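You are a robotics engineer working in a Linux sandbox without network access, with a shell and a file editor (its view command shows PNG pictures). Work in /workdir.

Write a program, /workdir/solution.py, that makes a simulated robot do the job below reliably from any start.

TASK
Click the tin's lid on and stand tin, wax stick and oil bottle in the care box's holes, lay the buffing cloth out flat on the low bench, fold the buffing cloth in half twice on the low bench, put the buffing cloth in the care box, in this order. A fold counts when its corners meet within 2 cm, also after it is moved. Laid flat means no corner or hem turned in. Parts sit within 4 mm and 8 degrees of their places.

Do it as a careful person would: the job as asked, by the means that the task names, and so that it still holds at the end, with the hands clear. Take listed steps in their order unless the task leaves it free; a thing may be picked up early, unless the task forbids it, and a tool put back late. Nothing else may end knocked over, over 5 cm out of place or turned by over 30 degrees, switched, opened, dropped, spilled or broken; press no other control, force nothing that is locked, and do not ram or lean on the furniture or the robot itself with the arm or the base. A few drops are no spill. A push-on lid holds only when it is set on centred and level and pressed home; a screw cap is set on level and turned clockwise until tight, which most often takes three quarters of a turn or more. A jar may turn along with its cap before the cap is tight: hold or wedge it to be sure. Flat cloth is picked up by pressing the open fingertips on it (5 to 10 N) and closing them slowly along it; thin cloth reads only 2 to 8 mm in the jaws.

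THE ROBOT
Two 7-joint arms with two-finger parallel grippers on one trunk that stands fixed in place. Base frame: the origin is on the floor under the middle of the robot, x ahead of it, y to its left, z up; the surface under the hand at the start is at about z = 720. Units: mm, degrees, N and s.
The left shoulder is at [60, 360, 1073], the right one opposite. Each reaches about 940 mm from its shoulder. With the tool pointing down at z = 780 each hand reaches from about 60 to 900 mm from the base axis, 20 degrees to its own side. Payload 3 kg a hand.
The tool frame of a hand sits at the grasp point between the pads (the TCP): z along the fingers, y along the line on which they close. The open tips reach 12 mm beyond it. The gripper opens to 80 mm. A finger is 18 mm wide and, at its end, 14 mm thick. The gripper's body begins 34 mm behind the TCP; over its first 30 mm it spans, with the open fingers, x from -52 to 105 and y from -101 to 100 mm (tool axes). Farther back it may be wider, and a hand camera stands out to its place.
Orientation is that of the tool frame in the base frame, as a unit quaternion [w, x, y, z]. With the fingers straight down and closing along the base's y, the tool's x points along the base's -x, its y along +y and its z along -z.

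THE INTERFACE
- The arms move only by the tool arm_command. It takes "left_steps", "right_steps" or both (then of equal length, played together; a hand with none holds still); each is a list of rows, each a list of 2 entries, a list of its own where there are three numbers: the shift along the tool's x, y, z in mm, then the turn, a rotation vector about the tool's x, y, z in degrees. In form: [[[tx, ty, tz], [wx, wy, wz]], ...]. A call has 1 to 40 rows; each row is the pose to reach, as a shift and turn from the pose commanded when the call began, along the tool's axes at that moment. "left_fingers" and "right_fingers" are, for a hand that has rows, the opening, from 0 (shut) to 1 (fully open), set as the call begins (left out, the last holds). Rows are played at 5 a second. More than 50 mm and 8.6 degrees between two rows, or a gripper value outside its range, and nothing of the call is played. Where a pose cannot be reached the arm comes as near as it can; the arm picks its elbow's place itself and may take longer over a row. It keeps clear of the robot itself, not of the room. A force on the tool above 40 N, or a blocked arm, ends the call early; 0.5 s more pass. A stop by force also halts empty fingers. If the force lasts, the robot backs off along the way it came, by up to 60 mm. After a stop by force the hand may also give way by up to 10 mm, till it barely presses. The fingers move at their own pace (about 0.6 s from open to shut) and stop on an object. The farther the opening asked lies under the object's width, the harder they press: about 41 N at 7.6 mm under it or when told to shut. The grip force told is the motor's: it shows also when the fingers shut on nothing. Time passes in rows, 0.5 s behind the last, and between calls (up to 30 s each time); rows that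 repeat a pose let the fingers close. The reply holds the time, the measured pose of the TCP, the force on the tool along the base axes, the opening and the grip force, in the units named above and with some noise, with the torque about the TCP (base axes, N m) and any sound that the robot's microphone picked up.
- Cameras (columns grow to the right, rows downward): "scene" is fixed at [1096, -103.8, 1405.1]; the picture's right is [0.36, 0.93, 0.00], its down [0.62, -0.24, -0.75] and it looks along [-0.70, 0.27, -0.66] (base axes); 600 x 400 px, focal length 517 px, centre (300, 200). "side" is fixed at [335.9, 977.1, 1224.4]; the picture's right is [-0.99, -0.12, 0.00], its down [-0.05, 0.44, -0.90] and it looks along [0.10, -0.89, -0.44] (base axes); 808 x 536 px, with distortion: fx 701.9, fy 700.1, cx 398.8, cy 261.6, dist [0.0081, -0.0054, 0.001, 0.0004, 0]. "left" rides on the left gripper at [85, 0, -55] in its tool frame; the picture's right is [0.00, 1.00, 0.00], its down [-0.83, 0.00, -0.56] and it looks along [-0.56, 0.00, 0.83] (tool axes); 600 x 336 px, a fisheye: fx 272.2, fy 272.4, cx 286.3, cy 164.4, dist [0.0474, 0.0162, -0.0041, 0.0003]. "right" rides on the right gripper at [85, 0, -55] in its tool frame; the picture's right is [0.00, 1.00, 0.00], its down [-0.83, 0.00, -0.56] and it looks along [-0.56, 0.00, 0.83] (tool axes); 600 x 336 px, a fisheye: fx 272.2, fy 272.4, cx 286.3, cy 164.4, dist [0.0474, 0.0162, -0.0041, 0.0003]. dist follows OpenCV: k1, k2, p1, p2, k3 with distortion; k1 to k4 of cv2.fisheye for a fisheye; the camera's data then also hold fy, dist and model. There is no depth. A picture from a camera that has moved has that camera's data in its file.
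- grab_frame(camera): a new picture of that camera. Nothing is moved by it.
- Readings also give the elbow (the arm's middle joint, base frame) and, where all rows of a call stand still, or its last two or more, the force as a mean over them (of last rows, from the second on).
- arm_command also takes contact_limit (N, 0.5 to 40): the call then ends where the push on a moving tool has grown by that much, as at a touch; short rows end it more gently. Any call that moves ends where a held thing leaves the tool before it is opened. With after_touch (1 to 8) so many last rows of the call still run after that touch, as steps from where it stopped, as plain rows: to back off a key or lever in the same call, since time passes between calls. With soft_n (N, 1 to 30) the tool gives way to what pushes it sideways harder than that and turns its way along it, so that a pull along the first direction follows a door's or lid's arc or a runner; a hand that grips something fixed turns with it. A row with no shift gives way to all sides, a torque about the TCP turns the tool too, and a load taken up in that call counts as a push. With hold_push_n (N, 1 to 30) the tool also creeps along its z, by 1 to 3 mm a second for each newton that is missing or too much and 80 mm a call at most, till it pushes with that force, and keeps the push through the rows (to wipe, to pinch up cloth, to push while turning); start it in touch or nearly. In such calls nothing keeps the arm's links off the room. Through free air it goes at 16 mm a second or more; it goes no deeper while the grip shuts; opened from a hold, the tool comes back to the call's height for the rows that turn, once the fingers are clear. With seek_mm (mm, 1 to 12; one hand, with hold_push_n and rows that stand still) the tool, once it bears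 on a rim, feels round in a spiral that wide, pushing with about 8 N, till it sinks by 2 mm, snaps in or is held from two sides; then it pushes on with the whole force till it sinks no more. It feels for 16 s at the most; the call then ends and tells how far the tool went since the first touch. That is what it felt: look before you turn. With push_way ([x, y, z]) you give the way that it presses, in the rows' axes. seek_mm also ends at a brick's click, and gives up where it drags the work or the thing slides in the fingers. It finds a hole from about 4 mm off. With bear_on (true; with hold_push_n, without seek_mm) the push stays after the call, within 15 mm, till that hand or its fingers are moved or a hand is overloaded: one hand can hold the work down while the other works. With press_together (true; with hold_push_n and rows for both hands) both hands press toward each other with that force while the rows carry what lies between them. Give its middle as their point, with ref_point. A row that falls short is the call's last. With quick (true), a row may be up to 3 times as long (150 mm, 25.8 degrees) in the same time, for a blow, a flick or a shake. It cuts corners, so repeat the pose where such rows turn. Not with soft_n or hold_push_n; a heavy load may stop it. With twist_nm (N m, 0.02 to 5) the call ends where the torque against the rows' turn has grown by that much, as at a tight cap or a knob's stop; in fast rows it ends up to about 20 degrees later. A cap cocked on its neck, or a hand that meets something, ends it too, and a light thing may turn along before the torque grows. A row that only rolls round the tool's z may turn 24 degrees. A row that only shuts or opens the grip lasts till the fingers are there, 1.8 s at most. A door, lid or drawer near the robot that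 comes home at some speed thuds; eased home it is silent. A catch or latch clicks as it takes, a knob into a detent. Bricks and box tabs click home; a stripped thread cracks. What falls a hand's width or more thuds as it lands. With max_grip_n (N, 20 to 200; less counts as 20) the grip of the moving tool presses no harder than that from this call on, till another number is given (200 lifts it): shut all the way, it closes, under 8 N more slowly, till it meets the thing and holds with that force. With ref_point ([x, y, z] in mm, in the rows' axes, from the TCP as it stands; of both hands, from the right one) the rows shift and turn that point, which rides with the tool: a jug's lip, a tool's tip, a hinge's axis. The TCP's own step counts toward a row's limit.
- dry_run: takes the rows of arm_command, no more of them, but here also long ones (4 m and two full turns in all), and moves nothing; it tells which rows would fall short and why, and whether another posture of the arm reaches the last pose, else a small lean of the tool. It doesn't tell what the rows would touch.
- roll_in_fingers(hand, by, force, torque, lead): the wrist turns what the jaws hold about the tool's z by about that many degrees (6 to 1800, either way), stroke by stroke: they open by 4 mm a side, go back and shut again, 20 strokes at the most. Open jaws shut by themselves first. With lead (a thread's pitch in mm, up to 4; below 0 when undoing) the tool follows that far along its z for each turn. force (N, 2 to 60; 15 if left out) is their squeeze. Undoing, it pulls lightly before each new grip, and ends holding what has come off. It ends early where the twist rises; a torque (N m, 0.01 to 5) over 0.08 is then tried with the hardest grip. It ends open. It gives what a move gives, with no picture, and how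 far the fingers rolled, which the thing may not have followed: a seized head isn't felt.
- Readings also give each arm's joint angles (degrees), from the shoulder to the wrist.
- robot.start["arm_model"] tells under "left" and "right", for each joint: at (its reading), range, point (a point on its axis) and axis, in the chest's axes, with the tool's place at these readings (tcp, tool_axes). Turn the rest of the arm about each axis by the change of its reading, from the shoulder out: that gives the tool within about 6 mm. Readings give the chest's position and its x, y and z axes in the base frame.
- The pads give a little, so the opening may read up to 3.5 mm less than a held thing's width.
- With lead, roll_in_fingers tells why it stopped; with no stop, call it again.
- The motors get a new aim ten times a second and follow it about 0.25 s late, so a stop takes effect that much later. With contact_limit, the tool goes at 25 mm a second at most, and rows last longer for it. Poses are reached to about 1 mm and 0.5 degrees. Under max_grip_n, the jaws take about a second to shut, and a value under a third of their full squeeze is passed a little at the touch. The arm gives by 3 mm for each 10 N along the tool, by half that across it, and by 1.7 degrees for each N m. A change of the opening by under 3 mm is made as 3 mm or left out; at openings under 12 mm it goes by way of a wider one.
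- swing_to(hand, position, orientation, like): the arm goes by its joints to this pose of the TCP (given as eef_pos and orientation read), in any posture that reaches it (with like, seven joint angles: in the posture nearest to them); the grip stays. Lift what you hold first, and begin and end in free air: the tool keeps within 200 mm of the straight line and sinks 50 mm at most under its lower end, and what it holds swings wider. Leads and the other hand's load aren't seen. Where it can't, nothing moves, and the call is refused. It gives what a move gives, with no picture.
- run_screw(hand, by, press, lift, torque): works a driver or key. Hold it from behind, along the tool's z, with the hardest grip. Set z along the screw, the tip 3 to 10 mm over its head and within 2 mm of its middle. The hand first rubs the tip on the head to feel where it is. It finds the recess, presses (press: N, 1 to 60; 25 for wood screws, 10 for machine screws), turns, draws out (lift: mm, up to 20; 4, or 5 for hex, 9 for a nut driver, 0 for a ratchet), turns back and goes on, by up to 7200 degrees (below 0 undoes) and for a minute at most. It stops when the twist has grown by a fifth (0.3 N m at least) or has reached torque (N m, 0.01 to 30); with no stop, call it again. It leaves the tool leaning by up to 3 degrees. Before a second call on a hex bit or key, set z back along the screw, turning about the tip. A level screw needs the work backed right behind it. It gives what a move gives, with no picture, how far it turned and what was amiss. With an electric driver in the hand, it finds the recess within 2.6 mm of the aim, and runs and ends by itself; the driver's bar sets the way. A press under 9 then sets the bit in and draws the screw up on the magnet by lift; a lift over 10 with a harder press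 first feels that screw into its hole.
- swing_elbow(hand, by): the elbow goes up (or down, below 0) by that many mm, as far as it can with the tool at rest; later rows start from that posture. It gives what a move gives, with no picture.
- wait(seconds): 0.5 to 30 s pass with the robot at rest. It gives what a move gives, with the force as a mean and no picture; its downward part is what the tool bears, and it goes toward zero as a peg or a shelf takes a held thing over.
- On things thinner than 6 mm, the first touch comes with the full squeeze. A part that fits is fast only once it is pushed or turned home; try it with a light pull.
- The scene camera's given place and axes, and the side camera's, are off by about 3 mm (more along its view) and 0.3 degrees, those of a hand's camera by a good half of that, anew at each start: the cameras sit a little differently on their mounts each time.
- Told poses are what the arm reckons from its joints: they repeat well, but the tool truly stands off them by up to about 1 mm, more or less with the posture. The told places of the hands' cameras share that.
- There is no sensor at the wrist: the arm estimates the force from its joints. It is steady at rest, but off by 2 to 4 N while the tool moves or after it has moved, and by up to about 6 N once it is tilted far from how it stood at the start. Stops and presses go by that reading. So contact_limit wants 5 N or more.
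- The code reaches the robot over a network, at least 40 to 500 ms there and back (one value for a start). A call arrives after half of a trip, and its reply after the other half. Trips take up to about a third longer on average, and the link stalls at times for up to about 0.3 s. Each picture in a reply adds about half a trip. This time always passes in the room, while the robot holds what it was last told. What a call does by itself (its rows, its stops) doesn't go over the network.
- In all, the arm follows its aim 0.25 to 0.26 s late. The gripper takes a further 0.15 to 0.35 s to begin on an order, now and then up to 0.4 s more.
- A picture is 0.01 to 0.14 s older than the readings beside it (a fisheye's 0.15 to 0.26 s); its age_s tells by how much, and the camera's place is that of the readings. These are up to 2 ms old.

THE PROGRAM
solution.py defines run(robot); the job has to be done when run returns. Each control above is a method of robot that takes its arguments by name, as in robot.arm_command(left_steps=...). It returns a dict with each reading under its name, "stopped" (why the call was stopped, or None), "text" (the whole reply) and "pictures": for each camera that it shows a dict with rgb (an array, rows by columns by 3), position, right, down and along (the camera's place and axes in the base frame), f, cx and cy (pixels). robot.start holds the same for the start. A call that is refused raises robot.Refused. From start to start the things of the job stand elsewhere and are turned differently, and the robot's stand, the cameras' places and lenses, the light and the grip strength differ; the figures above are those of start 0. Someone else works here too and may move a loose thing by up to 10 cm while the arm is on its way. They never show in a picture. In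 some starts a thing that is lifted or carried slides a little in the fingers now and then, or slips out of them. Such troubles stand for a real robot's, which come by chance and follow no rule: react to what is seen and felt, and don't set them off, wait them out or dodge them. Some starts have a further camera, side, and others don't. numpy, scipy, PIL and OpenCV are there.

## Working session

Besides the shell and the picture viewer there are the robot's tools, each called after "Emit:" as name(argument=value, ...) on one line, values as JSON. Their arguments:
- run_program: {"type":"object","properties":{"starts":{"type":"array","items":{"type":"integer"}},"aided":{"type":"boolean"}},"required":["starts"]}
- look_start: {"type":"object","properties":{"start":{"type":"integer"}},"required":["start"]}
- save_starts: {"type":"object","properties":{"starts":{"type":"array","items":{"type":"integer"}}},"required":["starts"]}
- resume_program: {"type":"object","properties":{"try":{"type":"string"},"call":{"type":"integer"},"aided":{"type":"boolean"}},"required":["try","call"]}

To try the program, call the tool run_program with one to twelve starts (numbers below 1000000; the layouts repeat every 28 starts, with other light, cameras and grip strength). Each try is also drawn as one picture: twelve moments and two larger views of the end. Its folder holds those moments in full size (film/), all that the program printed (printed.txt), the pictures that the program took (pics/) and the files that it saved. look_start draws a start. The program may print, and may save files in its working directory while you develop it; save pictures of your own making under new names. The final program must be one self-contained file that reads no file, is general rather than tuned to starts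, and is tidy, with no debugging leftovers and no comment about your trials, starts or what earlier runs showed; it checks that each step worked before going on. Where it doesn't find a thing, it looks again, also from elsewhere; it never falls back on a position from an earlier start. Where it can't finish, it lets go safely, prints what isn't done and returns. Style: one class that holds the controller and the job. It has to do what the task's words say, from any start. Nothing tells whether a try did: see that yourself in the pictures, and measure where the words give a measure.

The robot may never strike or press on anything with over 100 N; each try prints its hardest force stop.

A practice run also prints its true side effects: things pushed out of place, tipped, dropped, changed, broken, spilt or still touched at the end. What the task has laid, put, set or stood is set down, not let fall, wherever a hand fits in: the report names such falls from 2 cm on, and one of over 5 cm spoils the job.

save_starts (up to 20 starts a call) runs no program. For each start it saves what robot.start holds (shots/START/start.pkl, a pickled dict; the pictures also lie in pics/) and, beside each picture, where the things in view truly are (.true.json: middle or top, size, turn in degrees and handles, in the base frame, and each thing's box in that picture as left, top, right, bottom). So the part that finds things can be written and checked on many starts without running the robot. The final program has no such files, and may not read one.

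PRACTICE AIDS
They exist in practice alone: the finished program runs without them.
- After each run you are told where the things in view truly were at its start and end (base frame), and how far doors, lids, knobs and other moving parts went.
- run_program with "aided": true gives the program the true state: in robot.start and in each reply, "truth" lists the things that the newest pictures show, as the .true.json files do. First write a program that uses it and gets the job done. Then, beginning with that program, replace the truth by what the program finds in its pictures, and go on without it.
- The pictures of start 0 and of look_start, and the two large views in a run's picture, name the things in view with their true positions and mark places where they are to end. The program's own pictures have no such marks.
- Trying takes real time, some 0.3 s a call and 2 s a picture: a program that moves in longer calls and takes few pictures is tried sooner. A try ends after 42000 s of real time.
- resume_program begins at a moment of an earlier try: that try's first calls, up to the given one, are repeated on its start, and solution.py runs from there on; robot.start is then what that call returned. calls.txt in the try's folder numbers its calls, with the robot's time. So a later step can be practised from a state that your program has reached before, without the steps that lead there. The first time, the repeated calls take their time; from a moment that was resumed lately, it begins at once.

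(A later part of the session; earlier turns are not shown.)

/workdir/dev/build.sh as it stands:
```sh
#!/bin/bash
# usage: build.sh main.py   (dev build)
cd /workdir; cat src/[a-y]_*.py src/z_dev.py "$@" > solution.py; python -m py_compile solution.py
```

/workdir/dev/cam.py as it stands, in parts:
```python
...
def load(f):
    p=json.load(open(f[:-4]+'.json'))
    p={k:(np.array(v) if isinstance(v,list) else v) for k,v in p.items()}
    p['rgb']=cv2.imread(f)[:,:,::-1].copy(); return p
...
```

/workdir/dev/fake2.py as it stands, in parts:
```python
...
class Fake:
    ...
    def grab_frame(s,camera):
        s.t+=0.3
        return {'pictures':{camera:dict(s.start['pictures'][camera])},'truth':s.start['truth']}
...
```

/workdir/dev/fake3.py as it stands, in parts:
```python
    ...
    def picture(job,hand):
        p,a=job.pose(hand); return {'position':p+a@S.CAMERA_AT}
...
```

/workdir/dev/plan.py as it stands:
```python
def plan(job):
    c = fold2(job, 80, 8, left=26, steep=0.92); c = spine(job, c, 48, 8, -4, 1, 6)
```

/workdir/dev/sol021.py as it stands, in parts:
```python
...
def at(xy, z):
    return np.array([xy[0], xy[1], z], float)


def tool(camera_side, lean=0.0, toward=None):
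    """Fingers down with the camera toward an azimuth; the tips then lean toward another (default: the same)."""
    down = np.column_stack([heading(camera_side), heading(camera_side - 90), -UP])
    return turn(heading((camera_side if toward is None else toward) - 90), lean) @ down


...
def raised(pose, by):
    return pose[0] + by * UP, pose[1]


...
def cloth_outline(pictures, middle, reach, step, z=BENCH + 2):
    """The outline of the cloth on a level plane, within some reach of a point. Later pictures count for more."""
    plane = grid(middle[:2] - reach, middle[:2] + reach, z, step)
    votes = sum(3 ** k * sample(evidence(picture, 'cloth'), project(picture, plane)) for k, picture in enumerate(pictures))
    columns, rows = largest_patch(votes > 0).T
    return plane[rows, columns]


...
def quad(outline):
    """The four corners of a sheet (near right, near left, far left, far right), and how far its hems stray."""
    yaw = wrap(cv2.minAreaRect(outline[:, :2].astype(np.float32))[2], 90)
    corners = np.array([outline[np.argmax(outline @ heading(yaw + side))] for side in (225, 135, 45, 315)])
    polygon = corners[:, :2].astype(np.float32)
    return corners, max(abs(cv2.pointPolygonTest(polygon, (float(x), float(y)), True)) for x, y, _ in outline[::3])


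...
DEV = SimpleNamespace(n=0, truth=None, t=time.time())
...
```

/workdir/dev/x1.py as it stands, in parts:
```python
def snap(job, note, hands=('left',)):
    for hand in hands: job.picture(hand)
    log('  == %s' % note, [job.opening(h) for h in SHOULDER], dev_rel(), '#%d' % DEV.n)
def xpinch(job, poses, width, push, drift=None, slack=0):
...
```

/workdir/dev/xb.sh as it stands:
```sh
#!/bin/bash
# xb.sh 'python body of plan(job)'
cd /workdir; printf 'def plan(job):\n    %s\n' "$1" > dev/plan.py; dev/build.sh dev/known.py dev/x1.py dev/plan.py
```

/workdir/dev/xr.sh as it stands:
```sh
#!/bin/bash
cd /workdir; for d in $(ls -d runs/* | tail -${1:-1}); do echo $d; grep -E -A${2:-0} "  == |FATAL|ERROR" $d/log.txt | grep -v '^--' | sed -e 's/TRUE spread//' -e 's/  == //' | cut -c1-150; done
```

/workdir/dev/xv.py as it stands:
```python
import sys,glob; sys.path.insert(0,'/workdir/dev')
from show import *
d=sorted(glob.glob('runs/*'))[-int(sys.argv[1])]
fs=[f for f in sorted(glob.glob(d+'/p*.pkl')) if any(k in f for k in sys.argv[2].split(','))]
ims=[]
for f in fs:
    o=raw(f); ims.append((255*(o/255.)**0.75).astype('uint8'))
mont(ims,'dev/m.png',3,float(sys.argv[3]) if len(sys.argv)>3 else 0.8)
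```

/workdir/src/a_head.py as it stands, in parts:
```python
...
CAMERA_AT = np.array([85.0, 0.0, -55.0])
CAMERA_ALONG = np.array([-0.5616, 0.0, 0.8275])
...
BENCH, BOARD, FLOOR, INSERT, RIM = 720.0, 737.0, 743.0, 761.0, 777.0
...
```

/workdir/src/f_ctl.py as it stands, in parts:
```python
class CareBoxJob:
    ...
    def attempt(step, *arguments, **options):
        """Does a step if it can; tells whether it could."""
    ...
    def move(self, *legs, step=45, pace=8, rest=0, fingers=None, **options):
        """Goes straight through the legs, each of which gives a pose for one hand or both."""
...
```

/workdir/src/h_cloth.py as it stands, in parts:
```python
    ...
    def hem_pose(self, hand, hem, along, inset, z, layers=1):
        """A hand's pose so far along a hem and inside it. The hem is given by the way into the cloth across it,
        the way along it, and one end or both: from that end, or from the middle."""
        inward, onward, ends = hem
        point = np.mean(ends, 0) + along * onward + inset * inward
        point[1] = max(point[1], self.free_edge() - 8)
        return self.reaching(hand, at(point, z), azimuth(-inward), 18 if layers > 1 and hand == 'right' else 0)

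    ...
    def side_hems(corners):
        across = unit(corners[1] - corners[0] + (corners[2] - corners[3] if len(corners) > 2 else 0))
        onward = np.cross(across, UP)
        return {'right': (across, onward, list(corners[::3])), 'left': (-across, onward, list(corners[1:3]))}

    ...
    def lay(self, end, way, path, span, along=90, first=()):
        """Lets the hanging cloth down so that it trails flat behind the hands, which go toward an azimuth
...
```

View /workdir/dev/m.png

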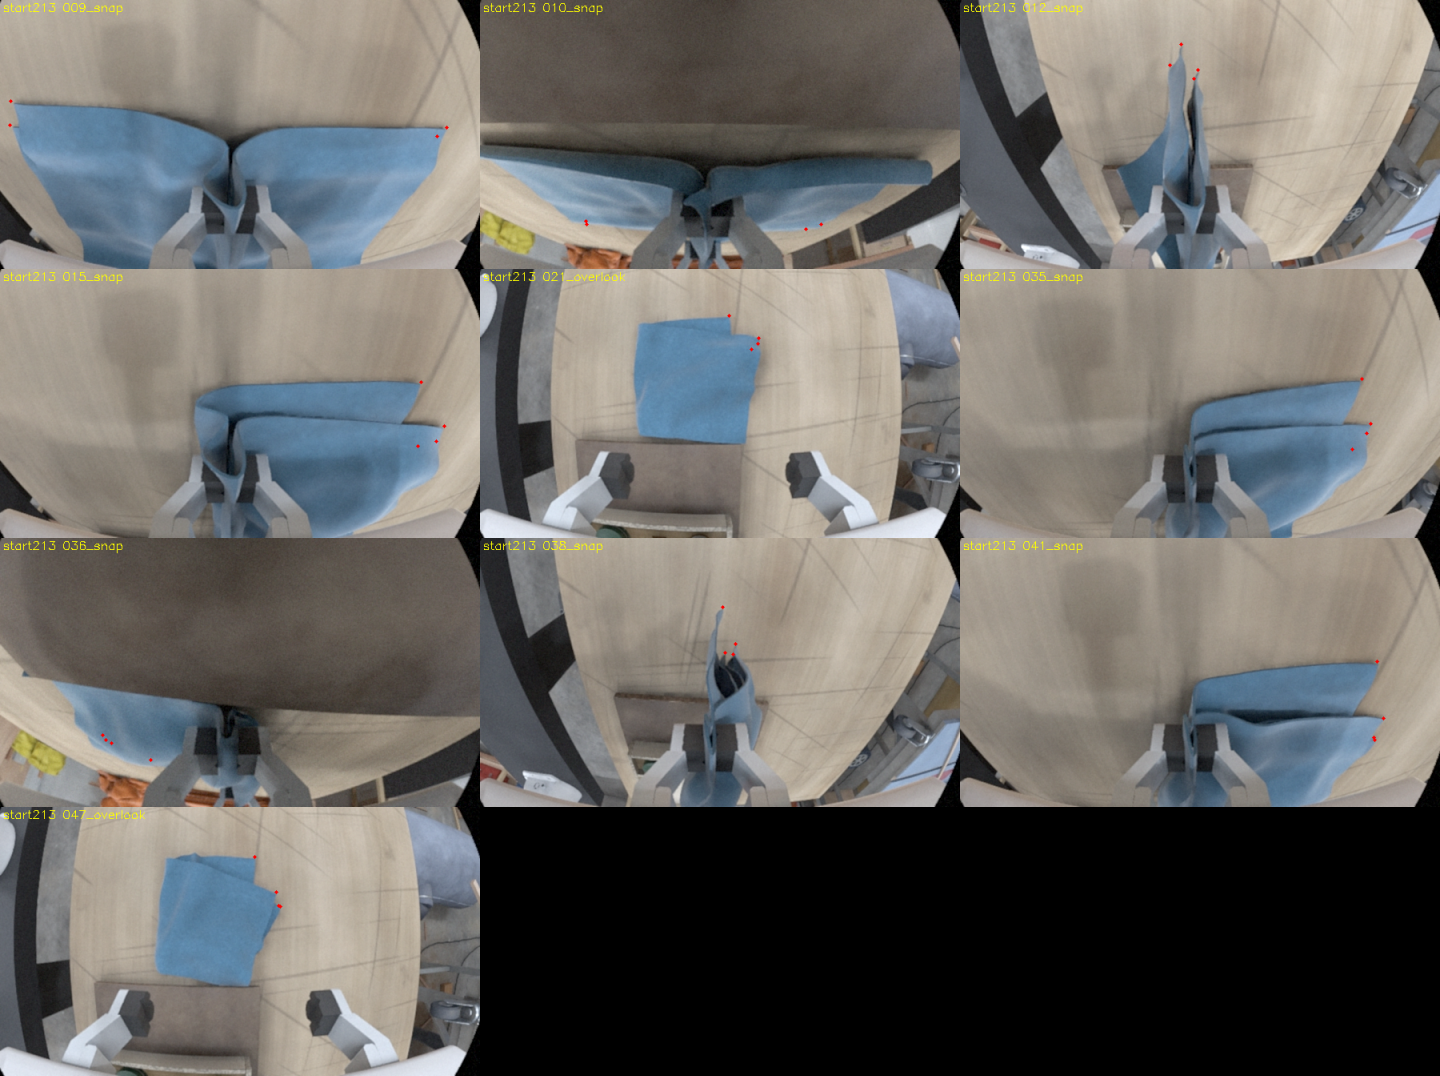

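```bash
cd /workdir; cat >> dev/x1.py <<'E'
def fixed(job, cam):
    reply = job.robot.grab_frame(camera=cam); DEV.n += 1; DEV.truth = reply.get('truth')
    pickle.dump({'pic': reply['pictures'][cam], 'truth': DEV.truth}, open(f'p{DEV.n:03d}_snap.pkl', 'wb'))
def umbrella(job, W=48, N=8, inset=9):
    middle = at(job.aim['left'][0] + (0, 85, 0), BENCH + 3)
    corners = quad(cloth_outline([job.picture('left')], middle, 320, 1, middle[2]))[0]
    hem = job.side_hems(corners)['right']
    job.move({'left': (at((480, 420), 1000), tool(90))})
    pose = job.hem_pose('right', hem, 0, inset, BENCH + 16, 2)
    job.move({'right': raised(pose, 108)})
    xpinch(job, {'right': pose}, W, N); snap(job, 'grip', ['right'])
    top = at((560, 130), 1150)
    job.move({'right': (pose[0] + (0, 50, 150), pose[1])}, {'right': (top, tool(270))}, step=30, rest=4); snap(job, 'hang', ['right'])
    fixed(job, 'scene')
    def view(az, dist=260):
        axes = tool(az, 56, az + 180); point = top - (0, 0, 150)
        job.move({'left': (point - axes @ (dist * CAMERA_ALONG + CAMERA_AT), axes)}, rest=1, fingers={'left': 80}); snap(job, 'view %d' % az)
    view(90); job.attempt(view, 135)
    for side in (225, 180):
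        job.move({'right': (top, tool(side))}, rest=3); snap(job, 'turned', ['right']); job.attempt(view, 90); fixed(job, 'scene')
    job.move({'right': (top, tool(180, 27, 180))}, rest=3); snap(job, 'tilted', ['right']); snap(job, 'tilted'); fixed(job, 'scene')
E
dev/xb.sh 'umbrella(job)'
```

```text
(no output)
```

Emit:
resume_program(try="022_start213", call=201, aided=true)

```text
start 213: the program ran to its end; ended at 367 s after 26 calls; force stops 0; side effects: care cloth is still touched; picture: runs/025_start213/film.png
truly, at the start (base frame, mm): polish tin middle [407.0, 68.0, 754.0], turned -90.0 degrees; wax stick middle [545.0, 38.0, 768.0], turned -82.0 degrees; oil bottle middle [600.0, 38.0, 783.0], turned -90.0 degrees; polish lid middle [488.0, 38.0, 743.0], turned -90.0 degrees; buffing cloth middle [485.0, 270.0, 738.0], its own corners [[451.0, 365.0, 721.0], [489.0, 250.0, 721.0], [615.0, 134.0, 721.0], [400.0, 308.0, 721.0]], 27% lying open; low bench top [633.0, 240.0, 720.0], turned -90.0 degrees; care box top [500.0, -219.0, 743.0], turned -90.0 degrees; care box middle [500.0, -180.0, 757.0], turned -90.0 degrees; care kit board middle [500.0, -130.0, 735.0], turned -90.0 degrees; folded orange t-shirt middle [520.0, 711.0, 749.0], turned -89.0 degrees; folded orange t-shirt middle [526.0, 703.0, 729.0], turned -91.0 degrees
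truly, at the end (base frame, mm): polish tin middle [434.0, -64.0, 760.0], turned 159.0 degrees; wax stick middle [510.0, -64.0, 774.0], turned -90.0 degrees; oil bottle middle [572.0, -64.0, 789.0], turned -90.0 degrees; polish lid middle [434.0, -64.0, 775.0], turned -106.0 degrees; buffing cloth middle [560.0, 126.0, 1024.0], its own corners [[565.0, 104.0, 911.0], [560.0, 105.0, 909.0], [563.0, 91.0, 912.0], [593.0, 84.0, 915.0]], 11% lying open; low bench top [633.0, 240.0, 720.0], turned -90.0 degrees; care box top [500.0, -220.0, 743.0], turned -90.0 degrees
```

```bash
cd /workdir; dev/xr.sh; python dev/xv.py 1 snap 0.8
```

```text
runs/025_start213
grip [79.9, 3.6]  352 / 352 [[0, 0, 3], [1, -7, 1], [347, 0, 1], [352, 4, 4]] top 751 #8
hang [79.9, 3.6]  45 / 45 [[0, 0, 200], [3, 4, 195], [10, 14, 197], [7, 44, 205]] top 1152 #10
view 90 [79.9, 3.6]  43 / 43 [[0, 0, 200], [1, 5, 196], [7, 16, 197], [-1, 43, 204]] top 1152 #13
view 135 [79.9, 3.6]  43 / 43 [[0, 0, 200], [2, 5, 196], [8, 15, 197], [0, 43, 204]] top 1152 #15
turned [79.9, 3.6]  45 / 45 [[0, 0, 200], [5, 3, 195], [17, 7, 197], [31, 33, 203]] top 1152 #17
view 90 [79.9, 3.6]  45 / 45 [[0, 0, 200], [5, 3, 195], [17, 6, 197], [33, 31, 204]] top 1152 #19
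turned [79.9, 3.2]  45 / 45 [[0, 0, 200], [7, -1, 196], [17, -6, 197], [45, 3, 203]] top 1152 #22
view 90 [79.9, 3.2]  45 / 45 [[0, 0, 200], [7, -2, 195], [17, -8, 197], [45, -1, 204]] top 1152 #24
FATAL  ['right']); snap(job, 'tilted'); fixed(job, 'scene')
```

View /workdir/dev/m.png

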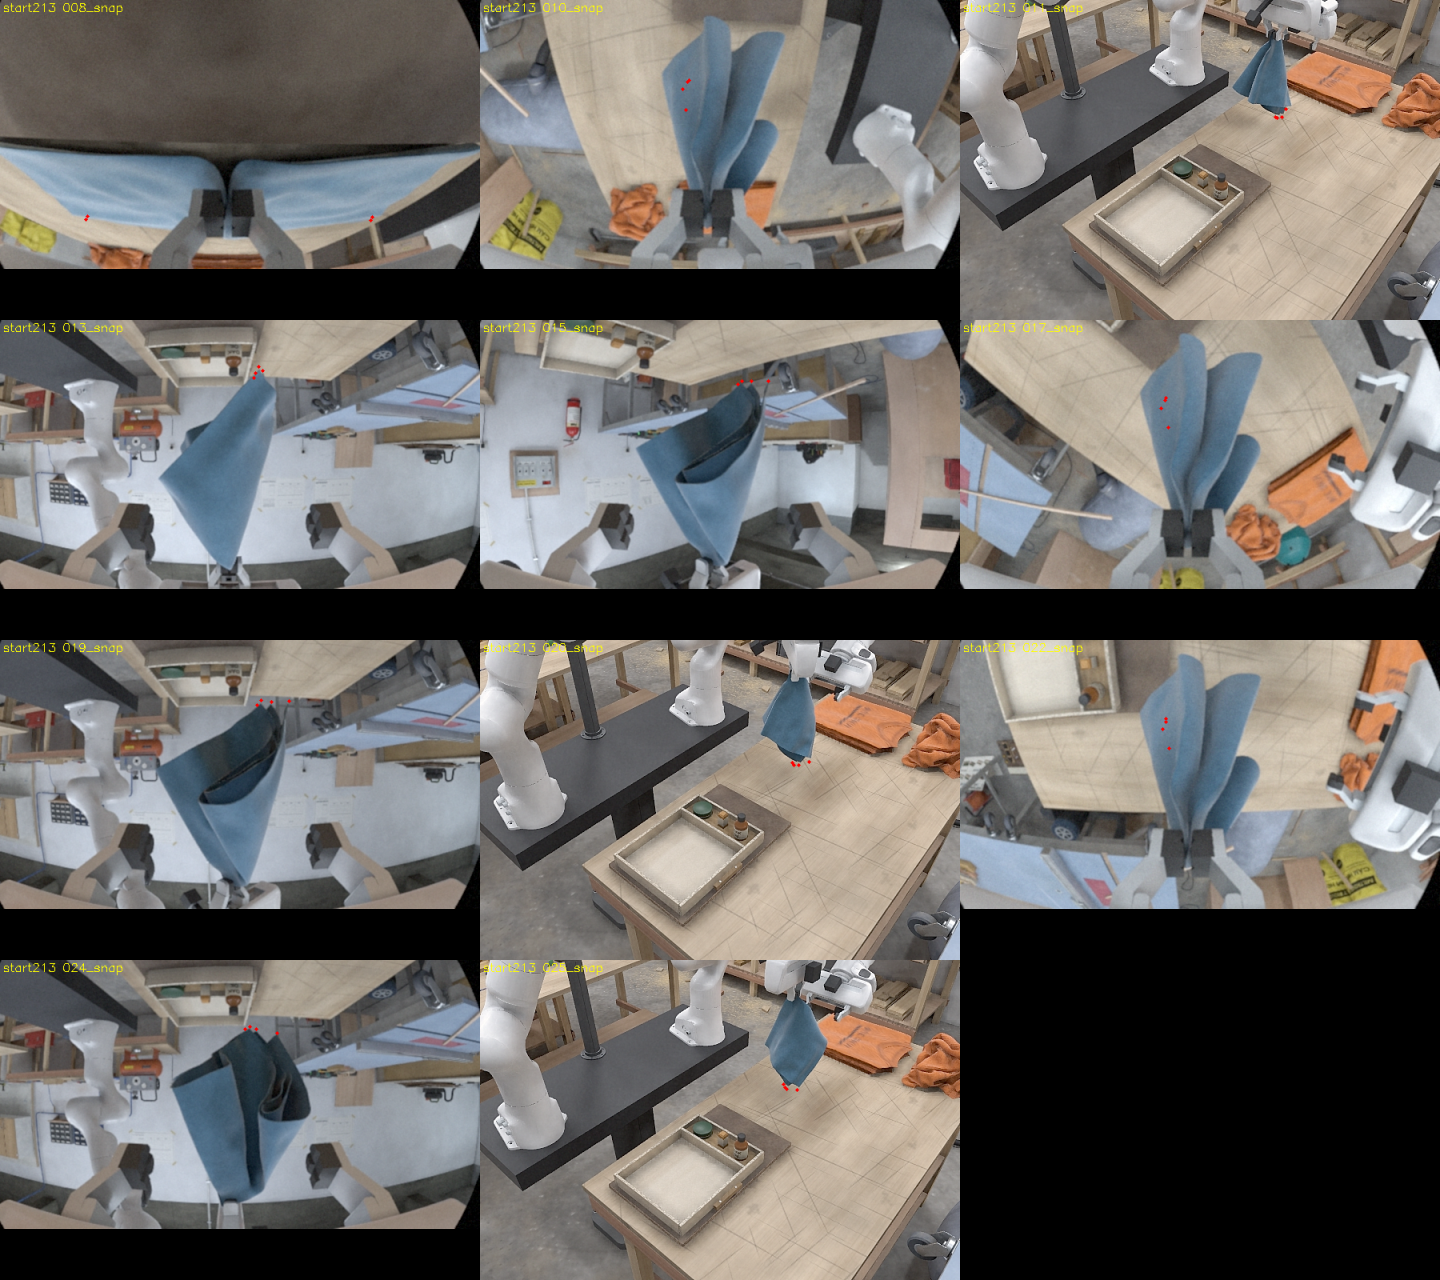

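```bash
cd /workdir
python - <<'E'
import pickle,glob
s=pickle.load(open(glob.glob('shots/*/start.pkl')[0],'rb'))
for h in ('left','right'):
    m=s['arm_model'][h]
    js=m['joints'] if 'joints' in m else m
    print(h,[j['range'] for j in js] if isinstance(js,list) else {k:str(v)[:200] for k,v in m.items()})
E
grep -A12 FATAL runs/025_start213/log.txt | tail -3 | cut -c1-200; tail -22 runs/025_start213/log.txt | grep "#2[67]" | cut -c1-330; cat src/c_geom.py | sed -n 36,56p; grep -n "def prepare" -A22 src/d_see.py; grep -n "def evidence" -A14 src/d_see.py; sed -n 1,200p dev/kin.py | grep -nE "^def |^class |^    def "
```

```text
left {'at': '[-16.6, -43.91, -2.1, 157.17, -1.66, 66.81, -17.49]', 'range': '[[-164.0, 164.0], [-99.0, 99.0], [-164.0, 164.0], [6.0, 174.0], [-164.0, 164.0], [-33.0, 179.0], [-209.0, 119.0]]', 'point': '[[60.0, 360.0, 0.0], [60.0, 360.0, 0.0], [-150.0, 297.4, 227.6], [-94.0, 317.2, 284.8], [272.9, 435.2, 208.9], [272.9, 435.2, 208.9], [356.7, 461.7, 101.8]]', 'axis': '[[0.0, 0.0, -1.0], [-0.2858, 0.9583, 0.0], [0.6646, 0.1982, -0.7204], [-0.3109, 0.9501, -0.0254], [-0.8762, -0.2761, 0.3949], [-0.3001, 0.9539, 0.0012], [0.0015, -0.0008, 1.0]]', 'slides': '[False, False, False, False, False, False, False]', 'tcp': '[356.5, 461.8, 1.8]', 'tool_axes': '[[-1.0, 0.0005, 0.0015], [0.0005, 1.0, 0.0008], [-0.0015, 0.0008, -1.0]]'}
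right {'at': '[29.66, 18.3, 4.87, 101.56, -1.77, 60.2, 35.17]', 'range': '[[-164.0, 164.0], [-99.0, 99.0], [-164.0, 164.0], [6.0, 174.0], [-164.0, 164.0], [-33.0, 179.0], [-209.0, 119.0]]', 'point': '[[60.0, -360.0, 0.0], [60.0, -360.0, 0.0], [146.2, -310.9, 300.0], [210.6, -266.2, 274.2], [518.0, -52.8, 155.0], [518.0, -52.8, 155.0], [589.9, -2.1, 48.0]]', 'axis': '[[0.0, 0.0, 1.0], [-0.4948, 0.869, 0.0], [0.2728, 0.1553, 0.9494], [-0.5631, 0.8259, 0.0267], [0.7095, 0.4998, -0.4968], [-0.5759, 0.8175, -0.0001], [0.0003, 0.0001, -1.0]]', 'slides': '[False, False, False, False, False, False, False]', 'tcp': '[590.0, -2.1, -52.0]', 'tool_axes': '[[-1.0, 0.0, -0.0003], [0.0, 1.0, 0.0001], [0.0003, 0.0001, -1.0]]'}
    raise RuntimeError(stopped or 'an arm fell short')
RuntimeError: an arm fell short

  #26 r t=367.0 rt=151 n=7  at [ 559.  128. 1149.] err [-0.6 -1.9 -1. ] 10.0 F [ 0. -0. -2.] op 3.2 J [40, 52, 1, 26, 11, 115, 45]  {'right hand out of reach, approached as far as the arm can': 'row 3 (row 3: the arm is stretched; short by 2.0 mm and 3.0 degrees)'}

def project(picture, points):
    """Pixels (column, row) of points in a hand camera's fisheye picture."""
    axes = np.array([picture['right'], picture['down'], picture['along']], np.float32)
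    c = (points - picture['position']).astype(np.float32) @ axes.T
    r = np.hypot(c[..., 0], c[..., 1]) + 1e-6
    t = np.arctan2(r, c[..., 2])
    k1, k2, k3, k4 = (float(k) for k in picture['dist'])
    t2 = t * t
    s = t * (1 + t2 * (k1 + t2 * (k2 + t2 * (k3 + t2 * k4)))) / r
    return np.stack([picture['cx'] + picture['f'] * c[..., 0] * s, picture['cy'] + picture['fy'] * c[..., 1] * s], -1)


def sample(image, pixels):
    return cv2.remap(image, pixels.astype(np.float32), None, cv2.INTER_LINEAR)


def grid(low, high, z, step):
    """Points of a level plane; rows run along x and columns along y."""
    x, y = np.meshgrid(np.arange(low[0], high[0], step), np.arange(low[1], high[1], step), indexing='ij')
    return np.stack([x, y, np.full(x.shape, float(z))], -1)
19:def prepare(picture, white, pose, opening, load=None):
20-    """The picture with its tints, and with a mask of the pixels that the hand and its load do not cover."""
21-    clear = np.zeros(picture['rgb'].shape[:2], np.float32)
22-    clear[2:-25, 2:-2] = 1
23-    covers = [[(x, side * (opening / 2 + y), z) for x in (-10, 10)
24-               for y, z in ((0, 12), (13, 12), (0, -8), (28, -22), (28, -34), (12, -34))] for side in (-1, 1)]
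25-    for points in covers + ([outside(load.name, load)] if load else []):
26-        hull = cv2.convexHull(project(picture, np.array(points) @ pose[1].T + pose[0]).round().astype(np.int32))
27-        cv2.fillConvexPoly(clear, hull, 0)
28-        cv2.polylines(clear, [hull], True, 0, 13)
29-    return dict(picture, clear=clear, tint=tint(picture['rgb']) - white)
30-
31-
32-def evidence(picture, colour):
33-    """From -1 (no) to 1 (yes) for each pixel: has it this colour? Greys are common, so they count for less."""
34-    if colour not in picture:
35-        u, v = picture['tint'][..., 0], picture['tint'][..., 1]
36-        if colour in ('grey', 'mirror'):
37-            doubt = np.clip(-0.5 * (u + 0.025), -0.012, 0.012) if colour == 'grey' else 0
38-            margin = np.minimum(0.24 - np.hypot(u + 0.07, v - 0.07), doubt)
39-        else:
40-            hue, tolerance, least = COLOURS[colour]
41-            saturation = np.hypot(u, v)
32:def evidence(picture, colour):
33-    """From -1 (no) to 1 (yes) for each pixel: has it this colour? Greys are common, so they count for less."""
34-    if colour not in picture:
35-        u, v = picture['tint'][..., 0], picture['tint'][..., 1]
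36-        if colour in ('grey', 'mirror'):
37-            doubt = np.clip(-0.5 * (u + 0.025), -0.012, 0.012) if colour == 'grey' else 0
38-            margin = np.minimum(0.24 - np.hypot(u + 0.07, v - 0.07), doubt)
39-        else:
40-            hue, tolerance, least = COLOURS[colour]
41-            saturation = np.hypot(u, v)
42-            off = np.abs(wrap(np.degrees(np.arctan2(v, u)) - hue))
43-            margin = np.minimum(saturation - least, np.radians(tolerance - off) * saturation)
44-        picture[colour] = (np.clip(margin / 0.04, -1, 1) * picture['clear']).astype(np.float32)
45-    return picture[colour]
46-
6:def rz(d): return Rot.from_euler('z', d, degrees=True).as_matrix()
7:def ry(d): return Rot.from_euler('y', d, degrees=True).as_matrix()
8:def rx(d): return Rot.from_euler('x', d, degrees=True).as_matrix()
9:def rod(a,t):
11:class Arm:
12:    def __init__(s,h):
15:    def fk(s,q):
21:    def ik(s,p,R,q,it=60,w=0.02):
37:    def move(s,q,p,R,verbose=True,name=''):
45:def frame(z,x):
51:    def hz(az,el=0): return [np.cos(np.radians(az))*np.cos(np.radians(el)),np.sin(np.radians(az))*np.cos(np.radians(el)),np.sin(np.radians(el))]
```

```bash
cd /workdir && ls && wc -l src/*.py
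```

```text
__pycache__
dev
pics
runs
shots
solution.py
src
src_bak_014
src_bak_015
src_bak_020
src_bak_021
start0
   49 src/a_head.py
    4 src/b_colours.py
   56 src/c_geom.py
   54 src/c_geom2.py
  249 src/d_see.py
   80 src/e_sheet.py
  173 src/f_ctl.py
  340 src/g_rigid.py
  482 src/h_cloth.py
   33 src/i_job.py
   47 src/z_dev.py
 1567 total
```

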